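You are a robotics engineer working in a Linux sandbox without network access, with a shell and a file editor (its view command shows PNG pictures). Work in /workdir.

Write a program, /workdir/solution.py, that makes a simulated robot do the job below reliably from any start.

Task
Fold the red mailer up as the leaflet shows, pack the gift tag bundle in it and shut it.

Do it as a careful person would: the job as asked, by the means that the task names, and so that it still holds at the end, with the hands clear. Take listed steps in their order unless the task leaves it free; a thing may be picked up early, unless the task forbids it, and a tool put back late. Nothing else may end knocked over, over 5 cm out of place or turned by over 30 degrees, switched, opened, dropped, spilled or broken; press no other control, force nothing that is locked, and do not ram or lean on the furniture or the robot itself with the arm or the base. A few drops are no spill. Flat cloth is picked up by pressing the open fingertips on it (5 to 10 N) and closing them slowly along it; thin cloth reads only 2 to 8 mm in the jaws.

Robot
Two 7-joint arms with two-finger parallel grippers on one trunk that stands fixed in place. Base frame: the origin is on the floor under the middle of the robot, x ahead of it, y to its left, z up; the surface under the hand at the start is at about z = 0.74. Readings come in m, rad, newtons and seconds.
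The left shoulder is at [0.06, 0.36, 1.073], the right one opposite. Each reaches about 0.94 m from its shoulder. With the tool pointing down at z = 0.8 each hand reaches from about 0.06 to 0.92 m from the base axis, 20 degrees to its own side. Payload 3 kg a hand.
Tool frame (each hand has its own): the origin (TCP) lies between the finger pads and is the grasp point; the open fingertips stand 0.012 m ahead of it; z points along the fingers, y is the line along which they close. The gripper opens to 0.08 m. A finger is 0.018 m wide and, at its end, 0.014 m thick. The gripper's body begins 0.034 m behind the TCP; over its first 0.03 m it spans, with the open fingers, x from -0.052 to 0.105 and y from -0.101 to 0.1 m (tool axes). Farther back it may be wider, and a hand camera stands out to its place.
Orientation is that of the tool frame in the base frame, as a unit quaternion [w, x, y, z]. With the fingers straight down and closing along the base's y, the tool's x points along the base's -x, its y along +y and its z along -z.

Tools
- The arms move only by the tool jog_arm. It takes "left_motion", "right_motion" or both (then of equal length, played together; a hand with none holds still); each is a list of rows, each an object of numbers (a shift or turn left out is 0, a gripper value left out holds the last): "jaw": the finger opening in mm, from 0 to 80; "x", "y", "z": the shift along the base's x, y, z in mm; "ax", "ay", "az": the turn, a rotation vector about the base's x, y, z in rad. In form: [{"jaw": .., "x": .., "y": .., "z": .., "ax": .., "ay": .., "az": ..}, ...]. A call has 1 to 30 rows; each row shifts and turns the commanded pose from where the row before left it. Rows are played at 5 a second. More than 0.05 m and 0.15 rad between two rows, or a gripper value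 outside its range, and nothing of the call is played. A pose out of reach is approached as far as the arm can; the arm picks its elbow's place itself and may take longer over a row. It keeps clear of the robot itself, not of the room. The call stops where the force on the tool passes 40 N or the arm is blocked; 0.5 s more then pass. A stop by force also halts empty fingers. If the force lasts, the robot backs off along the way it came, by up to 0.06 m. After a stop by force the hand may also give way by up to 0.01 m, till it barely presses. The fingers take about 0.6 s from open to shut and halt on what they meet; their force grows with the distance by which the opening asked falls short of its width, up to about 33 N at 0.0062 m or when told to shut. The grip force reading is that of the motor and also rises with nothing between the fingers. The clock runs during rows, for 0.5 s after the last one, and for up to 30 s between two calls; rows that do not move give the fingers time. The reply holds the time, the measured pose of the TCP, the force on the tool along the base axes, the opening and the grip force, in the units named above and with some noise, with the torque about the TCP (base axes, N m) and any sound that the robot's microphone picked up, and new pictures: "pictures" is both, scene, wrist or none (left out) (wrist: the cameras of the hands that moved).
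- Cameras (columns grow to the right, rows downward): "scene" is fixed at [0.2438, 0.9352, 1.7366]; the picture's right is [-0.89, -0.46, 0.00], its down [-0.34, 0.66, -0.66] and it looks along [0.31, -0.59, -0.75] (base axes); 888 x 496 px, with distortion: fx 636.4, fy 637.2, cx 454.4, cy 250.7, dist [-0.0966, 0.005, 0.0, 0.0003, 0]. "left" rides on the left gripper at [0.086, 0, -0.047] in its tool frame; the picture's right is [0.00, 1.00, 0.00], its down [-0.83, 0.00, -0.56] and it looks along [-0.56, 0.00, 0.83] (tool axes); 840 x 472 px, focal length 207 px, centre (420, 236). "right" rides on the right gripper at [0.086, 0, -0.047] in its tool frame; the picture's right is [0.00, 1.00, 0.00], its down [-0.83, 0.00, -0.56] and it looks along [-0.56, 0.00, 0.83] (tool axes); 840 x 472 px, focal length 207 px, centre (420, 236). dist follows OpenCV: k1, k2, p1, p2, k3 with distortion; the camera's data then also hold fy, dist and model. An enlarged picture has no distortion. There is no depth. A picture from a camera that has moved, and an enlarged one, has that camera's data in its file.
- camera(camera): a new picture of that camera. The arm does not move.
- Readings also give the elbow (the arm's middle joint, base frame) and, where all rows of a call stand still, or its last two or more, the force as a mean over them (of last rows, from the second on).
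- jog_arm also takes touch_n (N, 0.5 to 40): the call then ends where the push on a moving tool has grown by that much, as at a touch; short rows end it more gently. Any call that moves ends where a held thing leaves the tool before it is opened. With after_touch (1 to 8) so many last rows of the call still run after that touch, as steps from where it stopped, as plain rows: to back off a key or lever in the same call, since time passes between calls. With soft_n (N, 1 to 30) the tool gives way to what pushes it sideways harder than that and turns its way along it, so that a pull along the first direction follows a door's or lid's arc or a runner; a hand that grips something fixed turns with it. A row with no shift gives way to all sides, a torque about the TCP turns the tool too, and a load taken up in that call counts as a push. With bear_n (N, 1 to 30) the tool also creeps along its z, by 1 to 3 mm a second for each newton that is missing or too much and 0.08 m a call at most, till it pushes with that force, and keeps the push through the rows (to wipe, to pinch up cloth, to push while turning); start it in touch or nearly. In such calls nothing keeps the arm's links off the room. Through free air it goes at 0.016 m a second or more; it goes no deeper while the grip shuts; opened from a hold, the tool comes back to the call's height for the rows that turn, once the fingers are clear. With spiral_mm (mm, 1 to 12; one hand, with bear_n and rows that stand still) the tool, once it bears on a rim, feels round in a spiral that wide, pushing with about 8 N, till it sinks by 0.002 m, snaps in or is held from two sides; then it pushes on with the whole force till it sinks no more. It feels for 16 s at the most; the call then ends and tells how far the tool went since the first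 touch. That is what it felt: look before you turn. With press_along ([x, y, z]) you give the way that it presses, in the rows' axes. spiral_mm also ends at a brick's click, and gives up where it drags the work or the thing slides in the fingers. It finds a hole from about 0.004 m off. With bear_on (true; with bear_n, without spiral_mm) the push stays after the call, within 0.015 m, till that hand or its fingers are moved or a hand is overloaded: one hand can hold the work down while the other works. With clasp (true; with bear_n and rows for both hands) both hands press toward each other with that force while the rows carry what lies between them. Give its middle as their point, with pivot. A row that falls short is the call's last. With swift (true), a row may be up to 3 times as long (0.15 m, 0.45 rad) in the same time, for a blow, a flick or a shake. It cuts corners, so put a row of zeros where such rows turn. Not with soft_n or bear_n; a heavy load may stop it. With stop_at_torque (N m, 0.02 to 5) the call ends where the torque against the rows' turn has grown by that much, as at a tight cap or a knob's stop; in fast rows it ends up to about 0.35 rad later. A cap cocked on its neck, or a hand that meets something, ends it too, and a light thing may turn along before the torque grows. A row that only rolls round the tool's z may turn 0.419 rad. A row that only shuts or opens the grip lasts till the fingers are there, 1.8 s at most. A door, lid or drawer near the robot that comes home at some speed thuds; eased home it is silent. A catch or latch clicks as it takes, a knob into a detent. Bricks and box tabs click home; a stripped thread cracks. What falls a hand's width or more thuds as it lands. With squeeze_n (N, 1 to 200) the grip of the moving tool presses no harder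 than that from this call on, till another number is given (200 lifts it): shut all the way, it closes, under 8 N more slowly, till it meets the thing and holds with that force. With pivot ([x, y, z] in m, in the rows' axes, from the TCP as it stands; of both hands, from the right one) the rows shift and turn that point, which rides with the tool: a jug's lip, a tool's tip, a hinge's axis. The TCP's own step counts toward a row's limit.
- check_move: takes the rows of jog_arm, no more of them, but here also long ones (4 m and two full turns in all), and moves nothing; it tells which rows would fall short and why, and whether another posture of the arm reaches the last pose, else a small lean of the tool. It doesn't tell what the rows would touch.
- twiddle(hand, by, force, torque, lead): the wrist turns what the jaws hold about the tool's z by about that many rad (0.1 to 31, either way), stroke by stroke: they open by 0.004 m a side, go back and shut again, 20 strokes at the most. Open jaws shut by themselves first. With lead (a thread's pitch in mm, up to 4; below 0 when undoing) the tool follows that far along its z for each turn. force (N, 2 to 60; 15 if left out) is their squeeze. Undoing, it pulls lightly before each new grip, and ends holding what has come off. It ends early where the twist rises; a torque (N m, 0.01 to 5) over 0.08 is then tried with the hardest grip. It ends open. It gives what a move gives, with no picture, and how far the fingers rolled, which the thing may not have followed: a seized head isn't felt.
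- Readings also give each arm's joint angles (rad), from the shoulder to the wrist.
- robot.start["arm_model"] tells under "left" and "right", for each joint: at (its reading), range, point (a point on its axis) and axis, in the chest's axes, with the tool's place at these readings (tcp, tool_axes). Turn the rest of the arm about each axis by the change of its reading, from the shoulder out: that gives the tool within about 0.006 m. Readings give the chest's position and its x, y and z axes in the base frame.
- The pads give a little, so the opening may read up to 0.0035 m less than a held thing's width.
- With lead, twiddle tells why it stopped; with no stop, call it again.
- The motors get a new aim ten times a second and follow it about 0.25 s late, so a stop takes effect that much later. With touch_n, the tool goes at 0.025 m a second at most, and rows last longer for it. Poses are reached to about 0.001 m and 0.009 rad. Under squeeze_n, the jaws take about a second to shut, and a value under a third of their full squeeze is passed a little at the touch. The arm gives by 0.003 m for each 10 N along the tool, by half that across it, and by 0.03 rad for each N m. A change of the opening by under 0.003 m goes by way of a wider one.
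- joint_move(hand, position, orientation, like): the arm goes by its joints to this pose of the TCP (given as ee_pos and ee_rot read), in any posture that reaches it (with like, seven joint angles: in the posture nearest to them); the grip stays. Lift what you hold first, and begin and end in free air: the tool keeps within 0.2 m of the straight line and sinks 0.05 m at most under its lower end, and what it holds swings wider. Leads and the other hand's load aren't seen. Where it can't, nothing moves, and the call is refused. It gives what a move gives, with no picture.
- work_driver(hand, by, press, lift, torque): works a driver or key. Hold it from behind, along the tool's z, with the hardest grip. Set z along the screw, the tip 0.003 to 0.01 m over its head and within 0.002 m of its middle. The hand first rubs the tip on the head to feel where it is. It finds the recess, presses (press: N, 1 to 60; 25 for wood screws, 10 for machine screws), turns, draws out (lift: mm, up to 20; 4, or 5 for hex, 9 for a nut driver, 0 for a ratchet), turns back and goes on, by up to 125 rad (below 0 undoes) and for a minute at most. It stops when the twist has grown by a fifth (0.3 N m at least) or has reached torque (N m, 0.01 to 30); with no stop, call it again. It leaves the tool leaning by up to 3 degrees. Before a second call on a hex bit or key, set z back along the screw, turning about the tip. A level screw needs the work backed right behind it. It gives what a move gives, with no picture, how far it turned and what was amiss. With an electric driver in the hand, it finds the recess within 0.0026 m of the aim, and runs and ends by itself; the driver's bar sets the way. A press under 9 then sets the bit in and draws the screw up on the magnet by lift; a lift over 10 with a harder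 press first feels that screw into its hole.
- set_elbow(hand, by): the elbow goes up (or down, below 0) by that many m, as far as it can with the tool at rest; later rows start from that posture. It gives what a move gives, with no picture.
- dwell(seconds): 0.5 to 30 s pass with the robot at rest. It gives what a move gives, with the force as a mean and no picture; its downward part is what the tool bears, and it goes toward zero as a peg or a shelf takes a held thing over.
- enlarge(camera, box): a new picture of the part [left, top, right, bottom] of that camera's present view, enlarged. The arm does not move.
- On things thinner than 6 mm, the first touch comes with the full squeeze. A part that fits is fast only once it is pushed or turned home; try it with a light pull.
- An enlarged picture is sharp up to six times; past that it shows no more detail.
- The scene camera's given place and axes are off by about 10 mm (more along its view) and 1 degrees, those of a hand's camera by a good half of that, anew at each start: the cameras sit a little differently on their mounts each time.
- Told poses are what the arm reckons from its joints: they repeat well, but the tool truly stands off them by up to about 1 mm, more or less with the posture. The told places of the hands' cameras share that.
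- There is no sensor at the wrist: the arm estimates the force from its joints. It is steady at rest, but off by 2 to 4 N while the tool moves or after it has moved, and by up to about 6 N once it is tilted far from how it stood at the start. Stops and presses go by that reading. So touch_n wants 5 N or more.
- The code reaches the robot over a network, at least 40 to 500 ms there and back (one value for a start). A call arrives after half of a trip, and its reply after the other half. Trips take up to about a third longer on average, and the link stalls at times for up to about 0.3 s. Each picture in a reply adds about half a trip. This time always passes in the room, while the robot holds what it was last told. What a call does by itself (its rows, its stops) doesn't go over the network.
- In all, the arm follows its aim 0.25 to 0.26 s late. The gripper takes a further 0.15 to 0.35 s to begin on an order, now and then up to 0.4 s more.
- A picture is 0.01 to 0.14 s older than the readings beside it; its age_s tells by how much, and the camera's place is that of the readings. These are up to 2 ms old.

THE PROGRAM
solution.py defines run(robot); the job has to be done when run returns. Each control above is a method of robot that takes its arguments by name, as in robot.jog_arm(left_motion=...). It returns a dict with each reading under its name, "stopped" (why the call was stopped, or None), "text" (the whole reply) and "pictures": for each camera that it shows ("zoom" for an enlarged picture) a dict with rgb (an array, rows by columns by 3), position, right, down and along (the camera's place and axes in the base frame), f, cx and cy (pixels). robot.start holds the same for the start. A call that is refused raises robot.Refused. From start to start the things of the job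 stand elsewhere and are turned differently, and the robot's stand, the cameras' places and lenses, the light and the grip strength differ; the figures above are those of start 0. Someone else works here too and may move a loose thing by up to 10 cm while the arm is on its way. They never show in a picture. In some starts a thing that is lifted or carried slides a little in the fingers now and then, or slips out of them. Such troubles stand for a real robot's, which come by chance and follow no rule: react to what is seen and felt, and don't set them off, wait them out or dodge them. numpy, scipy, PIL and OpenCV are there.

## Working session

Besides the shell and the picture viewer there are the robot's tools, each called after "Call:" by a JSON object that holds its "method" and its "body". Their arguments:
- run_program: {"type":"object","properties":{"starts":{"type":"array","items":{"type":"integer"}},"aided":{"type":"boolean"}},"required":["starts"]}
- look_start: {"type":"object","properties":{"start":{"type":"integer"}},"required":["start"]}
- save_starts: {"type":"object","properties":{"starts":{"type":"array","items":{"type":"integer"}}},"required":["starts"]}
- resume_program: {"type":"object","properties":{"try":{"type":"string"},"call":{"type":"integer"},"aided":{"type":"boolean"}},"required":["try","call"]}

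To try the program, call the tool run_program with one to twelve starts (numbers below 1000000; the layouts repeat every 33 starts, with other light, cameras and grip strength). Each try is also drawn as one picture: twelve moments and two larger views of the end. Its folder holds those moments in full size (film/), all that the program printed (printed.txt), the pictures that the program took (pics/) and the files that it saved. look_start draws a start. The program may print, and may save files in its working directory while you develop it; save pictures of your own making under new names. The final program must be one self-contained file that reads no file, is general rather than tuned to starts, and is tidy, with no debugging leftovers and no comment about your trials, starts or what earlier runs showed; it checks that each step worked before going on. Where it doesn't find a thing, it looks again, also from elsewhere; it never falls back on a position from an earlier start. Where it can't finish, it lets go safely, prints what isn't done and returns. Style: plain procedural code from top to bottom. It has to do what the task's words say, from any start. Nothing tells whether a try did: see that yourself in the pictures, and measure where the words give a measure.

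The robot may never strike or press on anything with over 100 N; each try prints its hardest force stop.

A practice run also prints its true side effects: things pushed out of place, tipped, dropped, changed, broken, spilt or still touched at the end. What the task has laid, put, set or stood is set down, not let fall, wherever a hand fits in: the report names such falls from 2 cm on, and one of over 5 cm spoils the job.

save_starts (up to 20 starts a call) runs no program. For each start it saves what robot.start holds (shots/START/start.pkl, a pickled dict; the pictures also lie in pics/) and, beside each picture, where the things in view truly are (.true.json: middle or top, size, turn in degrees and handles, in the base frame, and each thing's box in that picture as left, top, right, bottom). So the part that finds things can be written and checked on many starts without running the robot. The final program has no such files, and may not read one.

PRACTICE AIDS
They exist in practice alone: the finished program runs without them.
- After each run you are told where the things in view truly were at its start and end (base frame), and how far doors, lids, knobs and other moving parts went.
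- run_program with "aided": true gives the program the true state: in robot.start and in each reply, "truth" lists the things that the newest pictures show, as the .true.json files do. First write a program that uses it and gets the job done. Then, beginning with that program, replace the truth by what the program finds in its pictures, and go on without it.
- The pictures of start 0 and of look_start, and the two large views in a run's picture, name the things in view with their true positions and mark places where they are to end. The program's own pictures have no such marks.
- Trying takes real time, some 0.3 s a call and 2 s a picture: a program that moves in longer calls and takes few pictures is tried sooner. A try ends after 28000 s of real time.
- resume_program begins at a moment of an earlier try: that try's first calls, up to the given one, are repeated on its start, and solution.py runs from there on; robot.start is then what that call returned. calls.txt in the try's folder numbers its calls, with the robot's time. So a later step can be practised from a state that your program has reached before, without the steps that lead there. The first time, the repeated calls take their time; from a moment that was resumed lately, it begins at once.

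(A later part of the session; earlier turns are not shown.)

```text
truly, parts that move: red mailer right inner wall turns from 90 (shut) to 0 (open) degrees: 0 at the start, 0 to 102 on the way, 91.5 at the end; red mailer left inner wall turns from 90 (shut) to 0 (open) degrees: 0 at the start, 0 to 97.4 on the way, 90.6 at the end; red mailer right wall top turns from 90 (shut) to 0 (open) degrees: 0 at the start, 0 to 101.5 on the way, 87.7 at the end; red mailer left wall top turns from 90 (shut) to 0 (open) degrees: 0 at the start, 0 to 102.7 on the way, 88.5 at the end; red mailer right outer wall turns from 90 (shut) to 0 (open) degrees: -0 at the start, -0 to 90.4 on the way, 89.5 at the end; red mailer right front ear turns from 90 (shut) to 0 (open) degrees: -0 at the start, -60.4 to 160.2 on the way, 89.5 at the end; red mailer left outer wall turns from 90 (shut) to 0 (open) degrees: -0 at the start, -0 to 90.4 on the way, 89.5 at the end; red mailer left front ear turns from 90 (shut) to 0 (open) degrees: -0 at the start, -60.4 to 160.6 on the way, 89.5 at the end
The mailer is folded, packed and shut.

start 103: the program ran to its end; ended at 749 s after 338 calls; force stops 0; side effects: none; picture: runs/067_start103/film.png
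truly, at the start (base frame, m): red mailer middle [0.604, 0.182, 0.741], turned -116.0 degrees; gift tag bundle middle [0.683, -0.028, 0.752], turned -109.0 degrees; red mailer inside top [0.608, 0.18, 0.742], turned -116.0 degrees; red mailer right lid wing middle [0.704, 0.026, 0.741], turned to -0.0 degrees (shut 90.0, open 0.0); red mailer right back ear middle [0.626, 0.052, 0.741], turned to 0.0 degrees (shut 90.0, open 0.0); red mailer right inner wall middle [0.532, 0.034, 0.741], turned to 0.0 degrees (shut 90.0, open 0.0); red mailer left front ear middle [0.582, 0.312, 0.741], turned to -0.0 degrees (shut 90.0, open 0.0); red mailer right wall top middle [0.543, 0.058, 0.741], turned to 0.0 degrees (shut 90.0, open 0.0); red mailer right outer wall middle [0.555, 0.082, 0.741], turned to 0.0 degrees (shut 90.0, open 0.0); red mailer left wall top middle [0.665, 0.306, 0.741], turned to 0.0 degrees (shut 90.0, open 0.0); red mailer left inner wall middle [0.677, 0.33, 0.741], turned to 0.0 degrees (shut 90.0, open 0.0); red mailer left outer wall middle [0.653, 0.282, 0.741], turned to -0.0 degrees (shut 90.0, open 0.0); red mailer front wall middle [0.534, 0.216, 0.741], turned to -0.0 degrees (shut 90.0, open 0.0); red mailer lid middle [0.744, 0.113, 0.741], turned to -0.0 degrees (shut 90.0, open 0.0); red mailer left back ear middle [0.72, 0.244, 0.741], turned to 0.0 degrees (shut 90.0, open 0.0); red mailer right front ear middle [0.488, 0.12, 0.741], turned to -0.0 degrees (shut 90.0, open 0.0)
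truly, at the end (base frame, m): red mailer middle [0.56, 0.011, 0.741], turned 0.0 degrees; gift tag bundle middle [0.561, 0.016, 0.753], turned -90.0 degrees; red mailer inside top [0.56, 0.015, 0.742], turned 0.0 degrees; reindeer hind leg middle [0.602, -0.44, 0.754], turned -90.0 degrees; reindeer foreleg middle [0.602, -0.497, 0.754], turned -90.0 degrees; ribbed rest middle [0.602, -0.525, 0.746], turned 0.0 degrees; reindeer hind leg middle [0.602, -0.554, 0.754], turned -90.0 degrees; red mailer front wall middle [0.559, -0.043, 0.766], turned to 89.3 degrees (shut 90.0, open 0.0); red mailer tuck flap middle [0.559, -0.041, 0.765], turned to 88.3 degrees (shut 90.0, open 0.0); red mailer right front ear middle [0.643, -0.02, 0.765], turned to 89.5 degrees (shut 90.0, open 0.0); red mailer right wall top middle [0.643, 0.01, 0.791], turned to 87.8 degrees (shut 90.0, open 0.0); red mailer lid middle [0.56, 0.011, 0.789], turned to 91.1 degrees (shut 90.0, open 0.0); red mailer right lid wing middle [0.634, 0.009, 0.771], turned to 99.1 degrees (shut 90.0, open 0.0); red mailer right inner wall middle [0.64, 0.01, 0.767], turned to 91.3 degrees (shut 90.0, open 0.0); red mailer right outer wall middle [0.646, 0.01, 0.766], turned to 89.5 degrees (shut 90.0, open 0.0); red mailer left front ear middle [0.476, -0.019, 0.765], turned to 89.5 degrees (shut 90.0, open 0.0)
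truly, parts that move: red mailer right lid wing turns from 90 (shut) to 0 (open) degrees: -0 at the start, -0.4 to 172 on the way, 99.1 at the end; red mailer right back ear turns from 90 (shut) to 0 (open) degrees: 0 at the start, -13.1 to 151.8 on the way, 89.5 at the end; red mailer right inner wall turns from 90 (shut) to 0 (open) degrees: 0 at the start, 0 to 107.2 on the way, 91.3 at the end; red mailer left front ear turns from 90 (shut) to 0 (open) degrees: -0 at the start, -72 to 158.4 on the way, 89.5 at the end; red mailer right wall top turns from 90 (shut) to 0 (open) degrees: 0 at the start, 0 to 101.7 on the way, 87.8 at the end; red mailer right outer wall turns from 90 (shut) to 0 (open) degrees: 0 at the start, 0 to 90.5 on the way, 89.5 at the end; red mailer left wall top turns from 90 (shut) to 0 (open) degrees: 0 at the start, 0 to 101.8 on the way, 89.7 at the end; red mailer left inner wall turns from 90 (shut) to 0 (open) degrees: 0 at the start, 0 to 107.3 on the way, 89.5 at the end
The mailer is folded, packed and shut.

start 104: the program ran to its end; ended at 706 s after 326 calls; force stops 0; side effects: none; picture: runs/067_start104/film.png
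truly, at the start (base frame, m): red mailer middle [0.66, 0.12, 0.741], turned -70.0 degrees; gift tag bundle middle [0.729, -0.083, 0.752], turned 65.0 degrees; red mailer inside top [0.664, 0.122, 0.742], turned -70.0 degrees; red mailer left inner wall middle [0.604, 0.276, 0.741], turned to -0.0 degrees (shut 90.0, open 0.0); red mailer left front ear middle [0.551, 0.194, 0.741], turned to 0.0 degrees (shut 90.0, open 0.0); red mailer left wall top middle [0.613, 0.25, 0.741], turned to -0.0 degrees (shut 90.0, open 0.0); red mailer left outer wall middle [0.622, 0.225, 0.741], turned to 0.0 degrees (shut 90.0, open 0.0); red mailer left back ear middle [0.696, 0.247, 0.741], turned to 0.0 degrees (shut 90.0, open 0.0); red mailer front wall middle [0.587, 0.094, 0.741], turned to 0.0 degrees (shut 90.0, open 0.0); red mailer right front ear middle [0.624, -0.006, 0.741], turned to 0.0 degrees (shut 90.0, open 0.0); red mailer back wall middle [0.734, 0.147, 0.741], turned to -0.0 degrees (shut 90.0, open 0.0); red mailer right inner wall middle [0.716, -0.035, 0.741], turned to -0.0 degrees (shut 90.0, open 0.0); red mailer left lid wing middle [0.776, 0.264, 0.741], turned to 0.0 degrees (shut 90.0, open 0.0); red mailer right wall top middle [0.707, -0.01, 0.741], turned to -0.0 degrees (shut 90.0, open 0.0); red mailer right outer wall middle [0.698, 0.016, 0.741], turned to 0.0 degrees (shut 90.0, open 0.0); red mailer lid middle [0.807, 0.173, 0.741], turned to -0.0 degrees (shut 90.0, open 0.0)
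truly, at the end (base frame, m): red mailer middle [0.607, 0.011, 0.741], turned 0.0 degrees; gift tag bundle middle [0.609, 0.016, 0.753], turned 89.0 degrees; red mailer inside top [0.607, 0.015, 0.742], turned 0.0 degrees; reindeer hind leg middle [0.652, -0.44, 0.754], turned -90.0 degrees; reindeer foreleg middle [0.652, -0.497, 0.754], turned -90.0 degrees; ribbed rest middle [0.652, -0.525, 0.746], turned 0.0 degrees; reindeer hind leg middle [0.652, -0.554, 0.754], turned -90.0 degrees; red mailer front wall middle [0.607, -0.042, 0.766], turned to 89.2 degrees (shut 90.0, open 0.0); red mailer tuck flap middle [0.607, -0.04, 0.765], turned to 88.4 degrees (shut 90.0, open 0.0); red mailer right front ear middle [0.691, -0.02, 0.765], turned to 89.5 degrees (shut 90.0, open 0.0); red mailer lid middle [0.607, 0.012, 0.789], turned to 91.1 degrees (shut 90.0, open 0.0); red mailer left front ear middle [0.523, -0.019, 0.765], turned to 89.5 degrees (shut 90.0, open 0.0); red mailer right wall top middle [0.691, 0.011, 0.791], turned to 87.0 degrees (shut 90.0, open 0.0); red mailer right lid wing middle [0.682, 0.01, 0.771], turned to 99.0 degrees (shut 90.0, open 0.0); red mailer left wall top middle [0.523, 0.012, 0.791], turned to 86.4 degrees (shut 90.0, open 0.0); red mailer right inner wall middle [0.688, 0.011, 0.767], turned to 92.2 degrees (shut 90.0, open 0.0)
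truly, parts that move: red mailer left inner wall turns from 90 (shut) to 0 (open) degrees: -0 at the start, -0 to 118.5 on the way, 92.8 at the end; red mailer left front ear turns from 90 (shut) to 0 (open) degrees: 0 at the start, -69.3 to 157.3 on the way, 89.5 at the end; red mailer left wall top turns from 90 (shut) to 0 (open) degrees: -0 at the start, -0 to 88.1 on the way, 86.4 at the end; red mailer left outer wall turns from 90 (shut) to 0 (open) degrees: 0 at the start, 0 to 90.5 on the way, 89.5 at the end; red mailer left back ear turns from 90 (shut) to 0 (open) degrees: 0 at the start, -21.8 to 149.2 on the way, 89.5 at the end; red mailer front wall turns from 90 (shut) to 0 (open) degrees: 0 at the start, 0 to 160.6 on the way, 89.2 at the end; red mailer right front ear turns from 90 (shut) to 0 (open) degrees: 0 at the start, -69.3 to 162.7 on the way, 89.5 at the end; red mailer back wall turns from 90 (shut) to 0 (open) degrees: -0 at the start, -0.2 to 150.2 on the way, 91.2 at the end
The mailer is folded, packed and shut.

start 105: the program ran to its end; ended at 707 s after 332 calls; force stops 0; side effects: none; picture: runs/067_start105/film.png
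truly, at the start (base frame, m): red mailer middle [0.65, 0.033, 0.741], turned -12.0 degrees; gift tag bundle middle [0.719, -0.18, 0.751], turned 89.0 degrees; red mailer inside top [0.651, 0.037, 0.742], turned -12.0 degrees; red mailer left lid wing middle [0.588, 0.208, 0.741], turned to 0.0 degrees (shut 90.0, open 0.0); red mailer tuck flap middle [0.697, 0.259, 0.741], turned to -0.0 degrees (shut 90.0, open 0.0); red mailer lid middle [0.681, 0.186, 0.741], turned to -0.0 degrees (shut 90.0, open 0.0); red mailer left back ear middle [0.561, 0.13, 0.741], turned to 0.0 degrees (shut 90.0, open 0.0); red mailer back wall middle [0.666, 0.11, 0.741], turned to -0.0 degrees (shut 90.0, open 0.0); red mailer right lid wing middle [0.776, 0.169, 0.741], turned to 0.0 degrees (shut 90.0, open 0.0); red mailer left front ear middle [0.53, -0.02, 0.741], turned to -0.0 degrees (shut 90.0, open 0.0); red mailer left outer wall middle [0.541, 0.056, 0.741], turned to -0.0 degrees (shut 90.0, open 0.0); red mailer right back ear middle [0.77, 0.087, 0.741], turned to 0.0 degrees (shut 90.0, open 0.0); red mailer left wall top middle [0.514, 0.061, 0.741], turned to 0.0 degrees (shut 90.0, open 0.0); red mailer left inner wall middle [0.488, 0.067, 0.741], turned to 0.0 degrees (shut 90.0, open 0.0); red mailer front wall middle [0.634, -0.043, 0.741], turned to 0.0 degrees (shut 90.0, open 0.0); red mailer right outer wall middle [0.759, 0.011, 0.741], turned to -0.0 degrees (shut 90.0, open 0.0)
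truly, at the end (base frame, m): red mailer middle [0.613, 0.013, 0.741], turned -1.0 degrees; gift tag bundle middle [0.614, 0.016, 0.753], turned -90.0 degrees; red mailer inside top [0.613, 0.017, 0.742], turned -1.0 degrees; brush tree middle [0.662, 0.735, 0.78], turned -90.0 degrees; lamp post middle [0.567, 0.755, 0.778], turned -90.0 degrees; brush tree middle [0.747, 0.725, 0.78], turned -90.0 degrees; reindeer hind leg middle [0.652, -0.59, 0.754], turned -90.0 degrees; red mailer front wall middle [0.613, -0.041, 0.766], turned to 89.6 degrees (shut 90.0, open 0.0); red mailer tuck flap middle [0.613, -0.039, 0.765], turned to 88.1 degrees (shut 90.0, open 0.0); red mailer right front ear middle [0.696, -0.019, 0.765], turned to 89.5 degrees (shut 90.0, open 0.0); red mailer left front ear middle [0.529, -0.017, 0.765], turned to 89.5 degrees (shut 90.0, open 0.0); red mailer lid middle [0.613, 0.013, 0.789], turned to 91.4 degrees (shut 90.0, open 0.0); red mailer right wall top middle [0.697, 0.012, 0.791], turned to 88.6 degrees (shut 90.0, open 0.0); little snowman middle [0.547, 0.845, 0.77], turned -90.0 degrees; red mailer right lid wing middle [0.688, 0.011, 0.771], turned to 99.2 degrees (shut 90.0, open 0.0); red mailer left wall top middle [0.529, 0.013, 0.791], turned to 86.3 degrees (shut 90.0, open 0.0)
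truly, parts that move: red mailer left lid wing turns from 90 (shut) to 0 (open) degrees: 0 at the start, 0 to 172 on the way, 100.3 at the end; red mailer tuck flap turns from 90 (shut) to 0 (open) degrees: -0 at the start, -0.2 to 115.4 on the way, 88.1 at the end; red mailer lid turns from 90 (shut) to 0 (open) degrees: -0 at the start, -37.3 to 91.4 on the way, 91.4 at the end; red mailer left back ear turns from 90 (shut) to 0 (open) degrees: 0 at the start, -25.3 to 149.4 on the way, 89.5 at the end; red mailer back wall turns from 90 (shut) to 0 (open) degrees: -0 at the start, -0.1 to 151.5 on the way, 90.9 at the end; red mailer right lid wing turns from 90 (shut) to 0 (open) degrees: 0 at the start, -1.4 to 172 on the way, 99.2 at the end; red mailer left front ear turns from 90 (shut) to 0 (open) degrees: -0 at the start, -71.7 to 159.6 on the way, 89.5 at the end; red mailer left outer wall turns from 90 (shut) to 0 (open) degrees: -0 at the start, -0 to 90.5 on the way, 89.5 at the end
The mailer is folded, packed and shut.

start 106: the program ran to its end; ended at 817 s after 320 calls; force stops 1, the hardest at 40 N; side effects: none; picture: runs/067_start106/film.png
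truly, at the start (base frame, m): red mailer middle [0.594, -0.028, 0.741], turned -93.0 degrees; gift tag bundle middle [0.753, -0.244, 0.751], turned 155.0 degrees; red mailer inside top [0.598, -0.028, 0.742], turned -93.0 degrees; red mailer right inner wall middle [0.586, -0.193, 0.741], turned to 0.0 degrees (shut 90.0, open 0.0); red mailer right wall top middle [0.588, -0.166, 0.741], turned to 0.0 degrees (shut 90.0, open 0.0); red mailer left inner wall middle [0.602, 0.137, 0.741], turned to 0.0 degrees (shut 90.0, open 0.0); red mailer right front ear middle [0.512, -0.13, 0.741], turned to -0.0 degrees (shut 90.0, open 0.0); red mailer left wall top middle [0.601, 0.111, 0.741], turned to 0.0 degrees (shut 90.0, open 0.0); red mailer left back ear middle [0.676, 0.075, 0.741], turned to 0.0 degrees (shut 90.0, open 0.0); red mailer left outer wall middle [0.599, 0.083, 0.741], turned to -0.0 degrees (shut 90.0, open 0.0); red mailer right outer wall middle [0.589, -0.138, 0.741], turned to -0.0 degrees (shut 90.0, open 0.0); red mailer left lid wing middle [0.756, 0.061, 0.741], turned to 0.0 degrees (shut 90.0, open 0.0); red mailer left front ear middle [0.522, 0.082, 0.741], turned to -0.0 degrees (shut 90.0, open 0.0); red mailer right back ear middle [0.666, -0.138, 0.741], turned to 0.0 degrees (shut 90.0, open 0.0); red mailer back wall middle [0.673, -0.031, 0.741], turned to -0.0 degrees (shut 90.0, open 0.0); red mailer front wall middle [0.516, -0.024, 0.741], turned to -0.0 degrees (shut 90.0, open 0.0)
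truly, at the end (base frame, m): red mailer middle [0.661, 0.013, 0.741], turned -1.0 degrees; gift tag bundle middle [0.662, 0.017, 0.753], turned -91.0 degrees; red mailer inside top [0.661, 0.017, 0.742], turned -1.0 degrees; lamp post middle [0.617, 0.705, 0.778], turned -90.0 degrees; brush tree middle [0.712, 0.685, 0.78], turned -90.0 degrees; brush tree middle [0.797, 0.675, 0.78], turned -90.0 degrees; little snowman middle [0.597, 0.795, 0.77], turned -90.0 degrees; red mailer front wall middle [0.661, -0.041, 0.766], turned to 90.2 degrees (shut 90.0, open 0.0); red mailer tuck flap middle [0.661, -0.039, 0.765], turned to 87.4 degrees (shut 90.0, open 0.0); red mailer left front ear middle [0.577, -0.016, 0.764], turned to 89.5 degrees (shut 90.0, open 0.0); reindeer hind leg middle [0.702, -0.64, 0.754], turned -90.0 degrees; red mailer lid middle [0.661, 0.014, 0.789], turned to 92.0 degrees (shut 90.0, open 0.0); red mailer right front ear middle [0.744, -0.019, 0.764], turned to 89.5 degrees (shut 90.0, open 0.0); red mailer left wall top middle [0.578, 0.014, 0.791], turned to 89.2 degrees (shut 90.0, open 0.0); red mailer left lid wing middle [0.587, 0.014, 0.771], turned to 101.0 degrees (shut 90.0, open 0.0); red mailer right wall top middle [0.745, 0.012, 0.791], turned to 88.1 degrees (shut 90.0, open 0.0)
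truly, parts that move: red mailer right inner wall turns from 90 (shut) to 0 (open) degrees: 0 at the start, 0 to 99.4 on the way, 91.1 at the end; red mailer right wall top turns from 90 (shut) to 0 (open) degrees: 0 at the start, 0 to 102.7 on the way, 88.1 at the end; red mailer left inner wall turns from 90 (shut) to 0 (open) degrees: 0 at the start, 0 to 106.9 on the way, 90 at the end; red mailer right front ear turns from 90 (shut) to 0 (open) degrees: -0 at the start, -64.6 to 160.6 on the way, 89.5 at the end; red mailer left wall top turns from 90 (shut) to 0 (open) degrees: 0 at the start, 0 to 101.6 on the way, 89.2 at the end; red mailer left back ear turns from 90 (shut) to 0 (open) degrees: 0 at the start, -22.1 to 150.5 on the way, 89.5 at the end; red mailer left outer wall turns from 90 (shut) to 0 (open) degrees: -0 at the start, -0 to 90.5 on the way, 89.5 at the end; red mailer right outer wall turns from 90 (shut) to 0 (open) degrees: -0 at the start, -0 to 90.5 on the way, 89.4 at the end
The mailer is folded, packed and shut.

start 107: the program ran to its end; ended at 215 s after 104 calls; force stops 0; side effects: none; picture: runs/067_start107/film.png
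truly, at the start (base frame, m): red mailer middle [0.62, -0.023, 0.741], turned -125.0 degrees; gift tag bundle middle [0.721, -0.182, 0.753], turned 35.0 degrees; red mailer inside top [0.623, -0.025, 0.742], turned -125.0 degrees; red mailer left front ear middle [0.617, 0.109, 0.741], turned to -0.0 degrees (shut 90.0, open 0.0); red mailer left inner wall middle [0.714, 0.113, 0.741], turned to -0.0 degrees (shut 90.0, open 0.0); red mailer left wall top middle [0.698, 0.091, 0.741], turned to -0.0 degrees (shut 90.0, open 0.0); red mailer left outer wall middle [0.683, 0.069, 0.741], turned to -0.0 degrees (shut 90.0, open 0.0); red mailer front wall middle [0.555, 0.022, 0.741], turned to -0.0 degrees (shut 90.0, open 0.0); red mailer right inner wall middle [0.526, -0.158, 0.741], turned to -0.0 degrees (shut 90.0, open 0.0); red mailer left back ear middle [0.744, 0.021, 0.741], turned to 0.0 degrees (shut 90.0, open 0.0); red mailer right back ear middle [0.622, -0.154, 0.741], turned to 0.0 degrees (shut 90.0, open 0.0); red mailer right wall top middle [0.541, -0.136, 0.741], turned to -0.0 degrees (shut 90.0, open 0.0); red mailer right lid wing middle [0.695, -0.191, 0.741], turned to -0.0 degrees (shut 90.0, open 0.0); red mailer right outer wall middle [0.557, -0.114, 0.741], turned to 0.0 degrees (shut 90.0, open 0.0); reindeer hind leg middle [0.702, -0.539, 0.754], turned -90.0 degrees; red mailer back wall middle [0.684, -0.067, 0.741], turned to -0.0 degrees (shut 90.0, open 0.0)
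truly, at the end (base frame, m): red mailer middle [0.598, 0.107, 0.741], turned 25.0 degrees; gift tag bundle middle [0.549, -0.266, 0.751], turned 1.0 degrees; red mailer inside top [0.596, 0.11, 0.742], turned 25.0 degrees; red mailer tuck flap middle [0.558, 0.194, 0.911], turned to -0.7 degrees (shut 90.0, open 0.0); red mailer lid middle [0.567, 0.173, 0.841], turned to -12.6 degrees (shut 90.0, open 0.0); red mailer left lid wing middle [0.48, 0.133, 0.843], turned to 0.1 degrees (shut 90.0, open 0.0); red mailer right lid wing middle [0.654, 0.214, 0.843], turned to 0.2 degrees (shut 90.0, open 0.0); red mailer back wall middle [0.575, 0.157, 0.766], turned to 85.2 degrees (shut 90.0, open 0.0); red mailer left back ear middle [0.477, 0.115, 0.764], turned to -8.3 degrees (shut 90.0, open 0.0); red mailer right back ear middle [0.67, 0.205, 0.764], turned to -8.3 degrees (shut 90.0, open 0.0); red mailer left outer wall middle [0.497, 0.06, 0.741], turned to 0.0 degrees (shut 90.0, open 0.0); red mailer left wall top middle [0.473, 0.048, 0.741], turned to 0.0 degrees (shut 90.0, open 0.0); red mailer front wall middle [0.621, 0.058, 0.766], turned to 89.0 degrees (shut 90.0, open 0.0); red mailer left inner wall middle [0.448, 0.037, 0.741], turned to 0.0 degrees (shut 90.0, open 0.0); red mailer left front ear middle [0.534, 0.002, 0.764], turned to -35.1 degrees (shut 90.0, open 0.0); red mailer right outer wall middle [0.699, 0.153, 0.741], turned to 0.0 degrees (shut 90.0, open 0.0)
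truly, parts that move: red mailer left front ear turns from 90 (shut) to 0 (open) degrees: -0 at the start, -71.5 to 1.7 on the way, -35.1 at the end; red mailer left inner wall turns from 90 (shut) to 0 (open) degrees: -0 at the start, -0 to -0 on the way, 0 at the end; red mailer left wall top turns from 90 (shut) to 0 (open) degrees: -0 at the start, -0 to -0 on the way, 0 at the end; red mailer left outer wall turns from 90 (shut) to 0 (open) degrees: -0 at the start, -0 to 0.3 on the way, 0 at the end; red mailer front wall turns from 90 (shut) to 0 (open) degrees: -0 at the start, -0 to 161.2 on the way, 89 at the end; red mailer right inner wall turns from 90 (shut) to 0 (open) degrees: -0 at the start, -0 to -0 on the way, 0 at the end; red mailer left back ear turns from 90 (shut) to 0 (open) degrees: 0 at the start, -23.8 to 0.2 on the way, -8.3 at the end; red mailer right back ear turns from 90 (shut) to 0 (open) degrees: 0 at the start, -8.3 to 0.7 on the way, -8.3 at the end
Not done: folding, packing, shutting (an arm was blocked).

start 108: the program ran to its end; ended at 725 s after 309 calls; force stops 0; side effects: none; picture: runs/067_start108/film.png
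truly, at the start (base frame, m): red mailer middle [0.583, 0.178, 0.741], turned -28.0 degrees; gift tag bundle middle [0.609, -0.099, 0.751], turned -25.0 degrees; red mailer inside top [0.585, 0.182, 0.742], turned -28.0 degrees; red mailer front wall middle [0.547, 0.109, 0.741], turned to 0.0 degrees (shut 90.0, open 0.0); red mailer right front ear middle [0.642, 0.061, 0.741], turned to -0.0 degrees (shut 90.0, open 0.0); red mailer left lid wing middle [0.571, 0.363, 0.741], turned to 0.0 degrees (shut 90.0, open 0.0); red mailer left front ear middle [0.453, 0.16, 0.741], turned to -0.0 degrees (shut 90.0, open 0.0); red mailer lid middle [0.655, 0.316, 0.741], turned to -0.0 degrees (shut 90.0, open 0.0); red mailer left back ear middle [0.524, 0.296, 0.741], turned to 0.0 degrees (shut 90.0, open 0.0); red mailer tuck flap middle [0.69, 0.382, 0.741], turned to -0.0 degrees (shut 90.0, open 0.0); red mailer back wall middle [0.619, 0.248, 0.741], turned to -0.0 degrees (shut 90.0, open 0.0); red mailer left outer wall middle [0.485, 0.23, 0.741], turned to -0.0 degrees (shut 90.0, open 0.0); red mailer left wall top middle [0.46, 0.242, 0.741], turned to 0.0 degrees (shut 90.0, open 0.0); red mailer right outer wall middle [0.681, 0.127, 0.741], turned to -0.0 degrees (shut 90.0, open 0.0); red mailer right lid wing middle [0.741, 0.274, 0.741], turned to 0.0 degrees (shut 90.0, open 0.0); red mailer left inner wall middle [0.437, 0.255, 0.741], turned to 0.0 degrees (shut 90.0, open 0.0)
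truly, at the end (base frame, m): red mailer middle [0.559, 0.011, 0.741], turned -2.0 degrees; gift tag bundle middle [0.559, 0.012, 0.753], turned 89.0 degrees; red mailer inside top [0.56, 0.015, 0.742], turned -2.0 degrees; reindeer hind leg middle [0.602, -0.54, 0.754], turned -90.0 degrees; brush tree middle [0.612, 0.785, 0.78], turned -90.0 degrees; brush tree middle [0.697, 0.775, 0.78], turned -90.0 degrees; reindeer foreleg middle [0.602, -0.597, 0.754], turned -90.0 degrees; red mailer front wall middle [0.558, -0.043, 0.766], turned to 89.6 degrees (shut 90.0, open 0.0); red mailer tuck flap middle [0.558, -0.041, 0.765], turned to 88.1 degrees (shut 90.0, open 0.0); lamp post middle [0.517, 0.805, 0.778], turned -90.0 degrees; red mailer right front ear middle [0.642, -0.023, 0.765], turned to 89.5 degrees (shut 90.0, open 0.0); ribbed rest middle [0.602, -0.625, 0.746], turned 0.0 degrees; red mailer right wall top middle [0.643, 0.008, 0.791], turned to 87.8 degrees (shut 90.0, open 0.0); reindeer hind leg middle [0.602, -0.654, 0.754], turned -90.0 degrees; red mailer right lid wing middle [0.634, 0.007, 0.771], turned to 100.2 degrees (shut 90.0, open 0.0); red mailer lid middle [0.559, 0.011, 0.789], turned to 91.4 degrees (shut 90.0, open 0.0)
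truly, parts that move: red mailer front wall turns from 90 (shut) to 0 (open) degrees: 0 at the start, 0 to 158.8 on the way, 89.6 at the end; red mailer right front ear turns from 90 (shut) to 0 (open) degrees: -0 at the start, -63 to 158.4 on the way, 89.5 at the end; red mailer left lid wing turns from 90 (shut) to 0 (open) degrees: 0 at the start, 0 to 172 on the way, 100.2 at the end; red mailer left front ear turns from 90 (shut) to 0 (open) degrees: -0 at the start, -63 to 158.4 on the way, 89.5 at the end; red mailer lid turns from 90 (shut) to 0 (open) degrees: -0 at the start, -36.9 to 91.4 on the way, 91.4 at the end; red mailer left back ear turns from 90 (shut) to 0 (open) degrees: 0 at the start, -29.1 to 150.4 on the way, 89.5 at the end; red mailer tuck flap turns from 90 (shut) to 0 (open) degrees: -0 at the start, -0.4 to 115.4 on the way, 88.1 at the end; red mailer back wall turns from 90 (shut) to 0 (open) degrees: -0 at the start, -0.1 to 153.3 on the way, 90.9 at the end
The mailer is folded, packed and shut.

start 109: the program ran to its end; ended at 728 s after 340 calls; force stops 4, the hardest at 40 N; side effects: none; picture: runs/067_start109/film.png
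truly, at the start (base frame, m): red mailer middle [0.667, -0.009, 0.741], turned 7.0 degrees; gift tag bundle middle [0.791, -0.174, 0.751], turned 18.0 degrees; red mailer inside top [0.666, -0.005, 0.742], turned 7.0 degrees; red mailer left front ear middle [0.571, -0.1, 0.741], turned to -0.0 degrees (shut 90.0, open 0.0); red mailer lid middle [0.646, 0.145, 0.741], turned to -0.0 degrees (shut 90.0, open 0.0); red mailer tuck flap middle [0.637, 0.219, 0.741], turned to -0.0 degrees (shut 90.0, open 0.0); red mailer front wall middle [0.677, -0.087, 0.741], turned to 0.0 degrees (shut 90.0, open 0.0); red mailer back wall middle [0.656, 0.069, 0.741], turned to -0.0 degrees (shut 90.0, open 0.0); red mailer right lid wing middle [0.741, 0.16, 0.741], turned to 0.0 degrees (shut 90.0, open 0.0); red mailer left lid wing middle [0.551, 0.135, 0.741], turned to 0.0 degrees (shut 90.0, open 0.0); red mailer right back ear middle [0.762, 0.081, 0.741], turned to 0.0 degrees (shut 90.0, open 0.0); red mailer left back ear middle [0.551, 0.053, 0.741], turned to 0.0 degrees (shut 90.0, open 0.0); red mailer left outer wall middle [0.557, -0.024, 0.741], turned to -0.0 degrees (shut 90.0, open 0.0); red mailer left wall top middle [0.529, -0.027, 0.741], turned to 0.0 degrees (shut 90.0, open 0.0); red mailer left inner wall middle [0.503, -0.031, 0.741], turned to 0.0 degrees (shut 90.0, open 0.0); red mailer right front ear middle [0.782, -0.072, 0.741], turned to -0.0 degrees (shut 90.0, open 0.0)
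truly, at the end (base frame, m): red mailer middle [0.615, 0.011, 0.741], turned -1.0 degrees; gift tag bundle middle [0.614, 0.015, 0.753], turned 89.0 degrees; red mailer inside top [0.615, 0.015, 0.742], turned -1.0 degrees; brush tree middle [0.662, 0.685, 0.78], turned -90.0 degrees; lamp post middle [0.567, 0.705, 0.778], turned -90.0 degrees; brush tree middle [0.747, 0.675, 0.78], turned -90.0 degrees; little snowman middle [0.547, 0.795, 0.77], turned -90.0 degrees; red mailer front wall middle [0.614, -0.042, 0.766], turned to 89.5 degrees (shut 90.0, open 0.0); red mailer tuck flap middle [0.614, -0.04, 0.765], turned to 88.1 degrees (shut 90.0, open 0.0); red mailer right front ear middle [0.698, -0.021, 0.765], turned to 89.5 degrees (shut 90.0, open 0.0); red mailer lid middle [0.615, 0.012, 0.789], turned to 91.3 degrees (shut 90.0, open 0.0); red mailer left front ear middle [0.53, -0.018, 0.765], turned to 89.5 degrees (shut 90.0, open 0.0); red mailer right wall top middle [0.698, 0.009, 0.791], turned to 87.8 degrees (shut 90.0, open 0.0); red mailer right lid wing middle [0.689, 0.009, 0.771], turned to 99.0 degrees (shut 90.0, open 0.0); red mailer left wall top middle [0.531, 0.013, 0.791], turned to 87.7 degrees (shut 90.0, open 0.0); red mailer right inner wall middle [0.696, 0.01, 0.767], turned to 91.4 degrees (shut 90.0, open 0.0)
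truly, parts that move: red mailer left front ear turns from 90 (shut) to 0 (open) degrees: -0 at the start, -70.3 to 159.7 on the way, 89.5 at the end; red mailer lid turns from 90 (shut) to 0 (open) degrees: -0 at the start, -33.6 to 91.3 on the way, 91.3 at the end; red mailer tuck flap turns from 90 (shut) to 0 (open) degrees: -0 at the start, -1.4 to 117.1 on the way, 88.1 at the end; red mailer front wall turns from 90 (shut) to 0 (open) degrees: 0 at the start, 0 to 160.8 on the way, 89.5 at the end; red mailer back wall turns from 90 (shut) to 0 (open) degrees: -0 at the start, -0.1 to 152.9 on the way, 90.9 at the end; red mailer right lid wing turns from 90 (shut) to 0 (open) degrees: 0 at the start, -0.1 to 172 on the way, 99 at the end; red mailer left lid wing turns from 90 (shut) to 0 (open) degrees: 0 at the start, 0 to 172 on the way, 98.8 at the end; red mailer right back ear turns from 90 (shut) to 0 (open) degrees: 0 at the start, -10.3 to 152.7 on the way, 89.5 at the end
The mailer is folded, packed and shut.

start 110: the program ran to its end; ended at 887 s after 360 calls; force stops 12, the hardest at 40 N; side effects: none; picture: runs/067_start110/film.png
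truly, at the start (base frame, m): red mailer middle [0.525, -0.088, 0.741], turned -20.0 degrees; gift tag bundle middle [0.628, -0.337, 0.751], turned -155.0 degrees; red mailer inside top [0.526, -0.084, 0.742], turned -20.0 degrees; red mailer left back ear middle [0.451, 0.021, 0.741], turned to 0.0 degrees (shut 90.0, open 0.0); red mailer left lid wing middle [0.489, 0.093, 0.741], turned to 0.0 degrees (shut 90.0, open 0.0); red mailer left inner wall middle [0.37, -0.031, 0.741], turned to -0.0 degrees (shut 90.0, open 0.0); red mailer left wall top middle [0.395, -0.04, 0.741], turned to -0.0 degrees (shut 90.0, open 0.0); red mailer left outer wall middle [0.42, -0.049, 0.741], turned to -0.0 degrees (shut 90.0, open 0.0); red mailer back wall middle [0.552, -0.014, 0.741], turned to -0.0 degrees (shut 90.0, open 0.0); red mailer lid middle [0.579, 0.058, 0.741], turned to -0.0 degrees (shut 90.0, open 0.0); red mailer front wall middle [0.497, -0.161, 0.741], turned to 0.0 degrees (shut 90.0, open 0.0); reindeer hind leg middle [0.602, -0.639, 0.754], turned -90.0 degrees; red mailer right front ear middle [0.598, -0.197, 0.741], turned to -0.0 degrees (shut 90.0, open 0.0); red mailer left front ear middle [0.398, -0.123, 0.741], turned to -0.0 degrees (shut 90.0, open 0.0); red mailer tuck flap middle [0.605, 0.128, 0.741], turned to -0.0 degrees (shut 90.0, open 0.0); reindeer foreleg middle [0.602, -0.697, 0.754], turned -90.0 degrees
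truly, at the end (base frame, m): red mailer middle [0.566, 0.015, 0.741], turned -1.0 degrees; gift tag bundle middle [0.565, 0.016, 0.753], turned -91.0 degrees; red mailer inside top [0.566, 0.019, 0.742], turned -1.0 degrees; brush tree middle [0.612, 0.685, 0.78], turned -90.0 degrees; brush tree middle [0.697, 0.675, 0.78], turned -90.0 degrees; lamp post middle [0.517, 0.705, 0.778], turned -90.0 degrees; red mailer front wall middle [0.565, -0.039, 0.766], turned to 89.5 degrees (shut 90.0, open 0.0); red mailer tuck flap middle [0.565, -0.037, 0.765], turned to 88.1 degrees (shut 90.0, open 0.0); little snowman middle [0.497, 0.795, 0.77], turned -90.0 degrees; red mailer right front ear middle [0.649, -0.017, 0.765], turned to 89.5 degrees (shut 90.0, open 0.0); reindeer hind leg middle [0.602, -0.639, 0.754], turned -90.0 degrees; red mailer right wall top middle [0.65, 0.014, 0.791], turned to 88.0 degrees (shut 90.0, open 0.0); red mailer lid middle [0.566, 0.015, 0.789], turned to 91.3 degrees (shut 90.0, open 0.0); red mailer right lid wing middle [0.64, 0.013, 0.771], turned to 100.2 degrees (shut 90.0, open 0.0); red mailer right inner wall middle [0.647, 0.014, 0.767], turned to 91.2 degrees (shut 90.0, open 0.0); red mailer right outer wall middle [0.652, 0.014, 0.766], turned to 89.5 degrees (shut 90.0, open 0.0)
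truly, parts that move: red mailer left back ear turns from 90 (shut) to 0 (open) degrees: 0 at the start, -29.9 to 147.5 on the way, 89.5 at the end; red mailer left lid wing turns from 90 (shut) to 0 (open) degrees: 0 at the start, 0 to 172 on the way, 100.9 at the end; red mailer left inner wall turns from 90 (shut) to 0 (open) degrees: -0 at the start, -0.2 to 107 on the way, 90 at the end; red mailer left wall top turns from 90 (shut) to 0 (open) degrees: -0 at the start, -0.2 to 99.8 on the way, 89.2 at the end; red mailer left outer wall turns from 90 (shut) to 0 (open) degrees: -0 at the start, -0 to 90.3 on the way, 89.5 at the end; red mailer back wall turns from 90 (shut) to 0 (open) degrees: -0 at the start, -0.3 to 153.6 on the way, 90.9 at the end; red mailer lid turns from 90 (shut) to 0 (open) degrees: -0 at the start, -34.6 to 91.3 on the way, 91.3 at the end; red mailer front wall turns from 90 (shut) to 0 (open) degrees: 0 at the start, 0 to 160.7 on the way, 89.5 at the end
The mailer is folded, packed and shut.

start 111: the program ran to its end; ended at 760 s after 329 calls; force stops 0; side effects: none; picture: runs/067_start111/film.png
truly, at the start (base frame, m): red mailer middle [0.587, 0.109, 0.741], turned -43.0 degrees; gift tag bundle middle [0.634, -0.117, 0.751], turned 140.0 degrees; red mailer inside top [0.59, 0.111, 0.742], turned -43.0 degrees; red mailer left inner wall middle [0.466, 0.221, 0.741], turned to 0.0 degrees (shut 90.0, open 0.0); red mailer left wall top middle [0.486, 0.202, 0.741], turned to 0.0 degrees (shut 90.0, open 0.0); red mailer left back ear middle [0.561, 0.237, 0.741], turned to 0.0 degrees (shut 90.0, open 0.0); red mailer left outer wall middle [0.506, 0.184, 0.741], turned to -0.0 degrees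 (shut 90.0, open 0.0); red mailer left lid wing middle [0.624, 0.29, 0.741], turned to 0.0 degrees (shut 90.0, open 0.0); red mailer right front ear middle [0.613, -0.02, 0.741], turned to -0.0 degrees (shut 90.0, open 0.0); red mailer right inner wall middle [0.709, -0.003, 0.741], turned to 0.0 degrees (shut 90.0, open 0.0); red mailer left front ear middle [0.457, 0.124, 0.741], turned to -0.0 degrees (shut 90.0, open 0.0); red mailer right wall top middle [0.689, 0.015, 0.741], turned to 0.0 degrees (shut 90.0, open 0.0); red mailer right outer wall middle [0.669, 0.033, 0.741], turned to -0.0 degrees (shut 90.0, open 0.0); red mailer back wall middle [0.641, 0.166, 0.741], turned to -0.0 degrees (shut 90.0, open 0.0); red mailer lid middle [0.693, 0.223, 0.741], turned to -0.0 degrees (shut 90.0, open 0.0); red mailer front wall middle [0.534, 0.051, 0.741], turned to 0.0 degrees (shut 90.0, open 0.0)
truly, at the end (base frame, m): red mailer middle [0.612, 0.014, 0.741], turned -1.0 degrees; gift tag bundle middle [0.611, 0.017, 0.753], turned -91.0 degrees; red mailer inside top [0.612, 0.018, 0.742], turned -1.0 degrees; reindeer hind leg middle [0.652, -0.489, 0.754], turned -90.0 degrees; reindeer foreleg middle [0.652, -0.547, 0.754], turned -90.0 degrees; ribbed rest middle [0.652, -0.575, 0.746], turned 0.0 degrees; reindeer hind leg middle [0.652, -0.603, 0.754], turned -90.0 degrees; red mailer front wall middle [0.611, -0.04, 0.766], turned to 89.2 degrees (shut 90.0, open 0.0); red mailer tuck flap middle [0.612, -0.038, 0.765], turned to 88.4 degrees (shut 90.0, open 0.0); red mailer right front ear middle [0.695, -0.018, 0.765], turned to 89.5 degrees (shut 90.0, open 0.0); brush tree middle [0.662, 0.835, 0.78], turned -90.0 degrees; red mailer left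 front ear middle [0.528, -0.016, 0.765], turned to 89.5 degrees (shut 90.0, open 0.0); red mailer lid middle [0.612, 0.014, 0.789], turned to 91.1 degrees (shut 90.0, open 0.0); red mailer right wall top middle [0.696, 0.013, 0.791], turned to 87.7 degrees (shut 90.0, open 0.0); brush tree middle [0.747, 0.825, 0.78], turned -90.0 degrees; lamp post middle [0.567, 0.855, 0.778], turned -90.0 degrees
truly, parts that move: red mailer left inner wall turns from 90 (shut) to 0 (open) degrees: 0 at the start, 0 to 109 on the way, 91.7 at the end; red mailer left wall top turns from 90 (shut) to 0 (open) degrees: 0 at the start, 0 to 89 on the way, 87.5 at the end; red mailer left back ear turns from 90 (shut) to 0 (open) degrees: 0 at the start, -19.8 to 149.6 on the way, 89.5 at the end; red mailer left outer wall turns from 90 (shut) to 0 (open) degrees: -0 at the start, -0 to 90.5 on the way, 89.5 at the end; red mailer left lid wing turns from 90 (shut) to 0 (open) degrees: 0 at the start, 0 to 172 on the way, 99.6 at the end; red mailer right front ear turns from 90 (shut) to 0 (open) degrees: -0 at the start, -69.9 to 160.1 on the way, 89.5 at the end; red mailer right inner wall turns from 90 (shut) to 0 (open) degrees: 0 at the start, 0 to 109.6 on the way, 91.5 at the end; red mailer left front ear turns from 90 (shut) to 0 (open) degrees: -0 at the start, -71.6 to 158 on the way, 89.5 at the end
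The mailer is folded, packed and shut.
```

View /workdir/runs/067_start107/film.png

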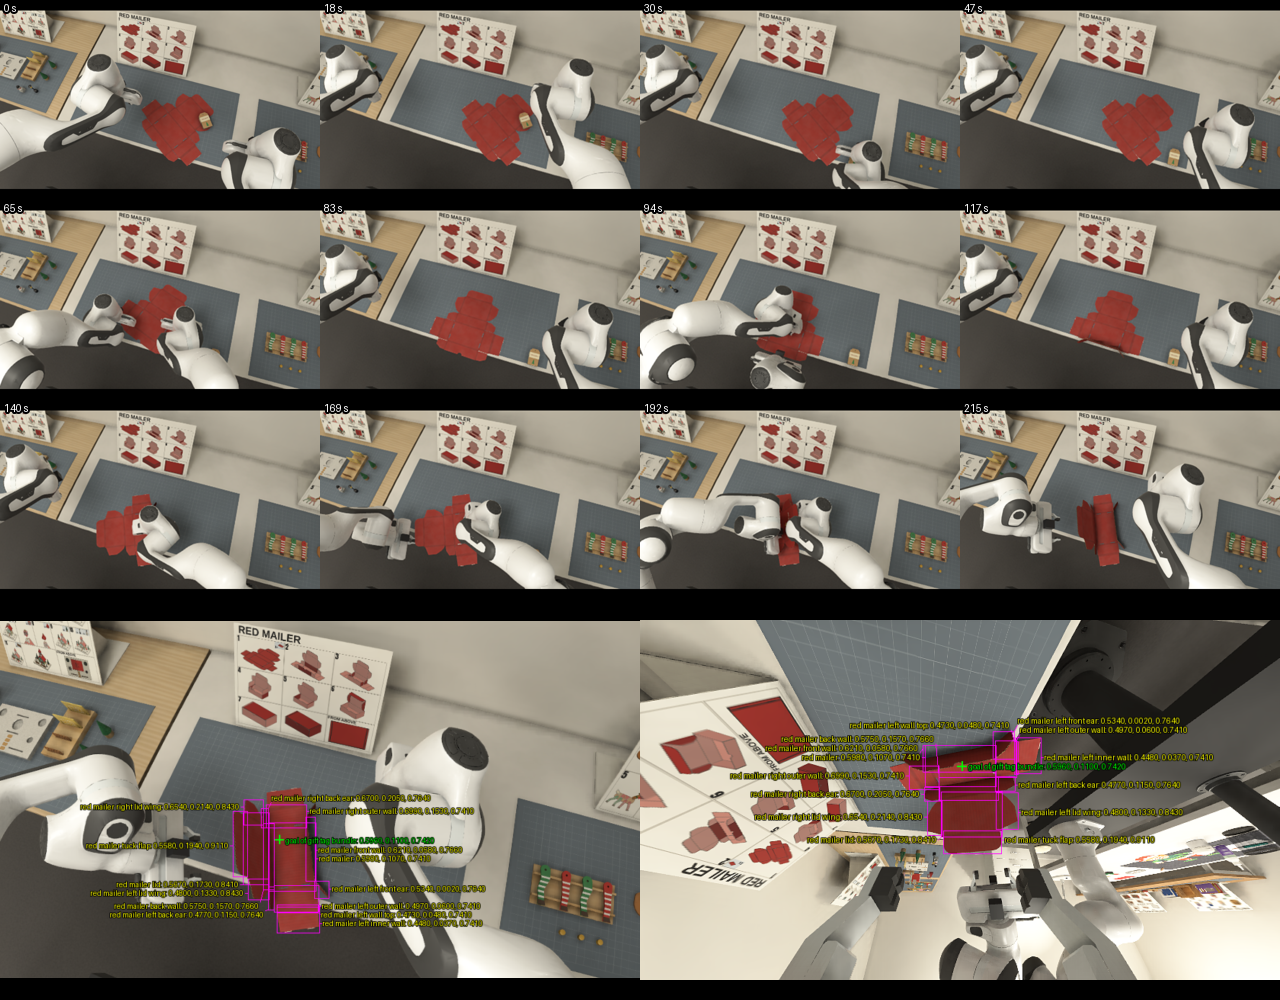

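```bash
cd /workdir; tail -32 runs/067_start107/calls.txt | tr '\n' ';'; echo; for r in 101 109 110; do echo == $r; awk '$4!="jog_arm"{printf "%s:%s:%s ", $1,$2,substr($4,1,1)}' runs/067_start$r/calls.txt; echo; done
```

```text
73 140.5 s jog_arm;74 142.4 s jog_arm;75 147.2 s jog_arm;76 148.5 s joint_move;77 151.5 s jog_arm;78 151.6 s camera;79 154.8 s jog_arm;80 157.9 s jog_arm;81 159.3 s jog_arm;82 161.3 s jog_arm;83 163.7 s jog_arm;84 165.7 s jog_arm;85 168.7 s jog_arm;86 175.3 s jog_arm;87 179.7 s jog_arm;88 182.9 s jog_arm;89 184.5 s jog_arm;90 191.6 s jog_arm;91 195.5 s jog_arm;92 196.5 s jog_arm;93 199.2 s jog_arm;94 200.5 s jog_arm;95 202.3 s jog_arm;96 203.3 s jog_arm;97 205.2 s jog_arm;98 206.9 s jog_arm;99 208.1 s jog_arm;100 209.4 s jog_arm;101 211.0 s jog_arm;102 212.0 s jog_arm;103 213.8 s jog_arm;104 215.4 s jog_arm;
== 101
3:4.7:c 5:8.1:c 7:11.5:c 9:14.2:c 11:18.3:c 18:33.5:j 20:36.2:c 22:39.5:c 35:61.5:j 37:63.8:c 39:67.8:c 41:72.9:j 58:102.2:j 60:106.0:c 87:152.3:j 89:155.6:c 101:193.9:j 102:195.4:j 104:198.6:c 113:226.3:j 115:230.1:c 132:286.2:j 134:290.1:c 145:322.0:c 159:363.0:j 161:365.6:c 175:407.8:j 177:410.5:c 207:480.8:j 209:483.5:c 236:543.4:j 238:546.0:c 241:553.1:c 243:556.0:c 260:586.9:c 262:591.6:c 264:596.0:j 266:598.1:c 283:627.8:c 285:630.6:c 287:634.6:c 290:640.4:c 305:666.1:c 307:670.1:c 330:718.9:c 353:766.8:c 362:792.6:j 364:795.3:c 384:845.4:j 386:848.1:c 388:850.9:c 
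== 109
3:4.8:c 5:8.0:c 7:11.3:c 9:13.8:c 11:17.6:c 13:20.0:c 27:40.4:c 29:43.5:c 54:85.9:j 56:89.0:c 81:130.1:j 83:133.9:c 95:172.4:j 97:175.5:c 106:202.0:j 108:205.1:c 125:260.5:j 127:264.3:c 137:292.5:c 151:330.2:j 153:332.6:c 167:370.6:j 169:373.0:c 203:445.9:j 205:448.4:c 232:507.8:j 234:510.2:c 237:517.0:c 239:519.6:c 255:545.6:c 257:549.5:c 279:592.6:j 281:595.8:c 304:641.9:c 313:665.4:j 315:668.6:c 335:717.0:j 337:720.2:c 339:723.5:c 
== 110
2:5.7:j 4:9.2:c 6:13.2:c 8:17.0:c 10:20.2:c 12:24.8:c 14:27.9:c 28:52.0:c 30:58.3:c 32:64.2:j 61:116.7:c 63:118.7:c 89:169.2:j 90:171.0:j 92:174.6:c 104:215.2:j 106:218.8:c 115:249.5:j 117:253.7:c 131:292.5:c 148:352.1:j 150:357.1:c 161:391.2:c 175:435.3:j 177:438.4:c 191:486.2:j 193:489.2:c 223:565.8:j 225:568.8:c 252:633.9:j 254:636.8:c 257:644.3:c 259:647.5:c 275:676.8:c 277:681.4:c 279:686.2:j 301:735.0:c 324:793.2:c 333:820.8:j 335:823.8:c 355:875.5:j 357:878.5:c 359:881.7:c 
```

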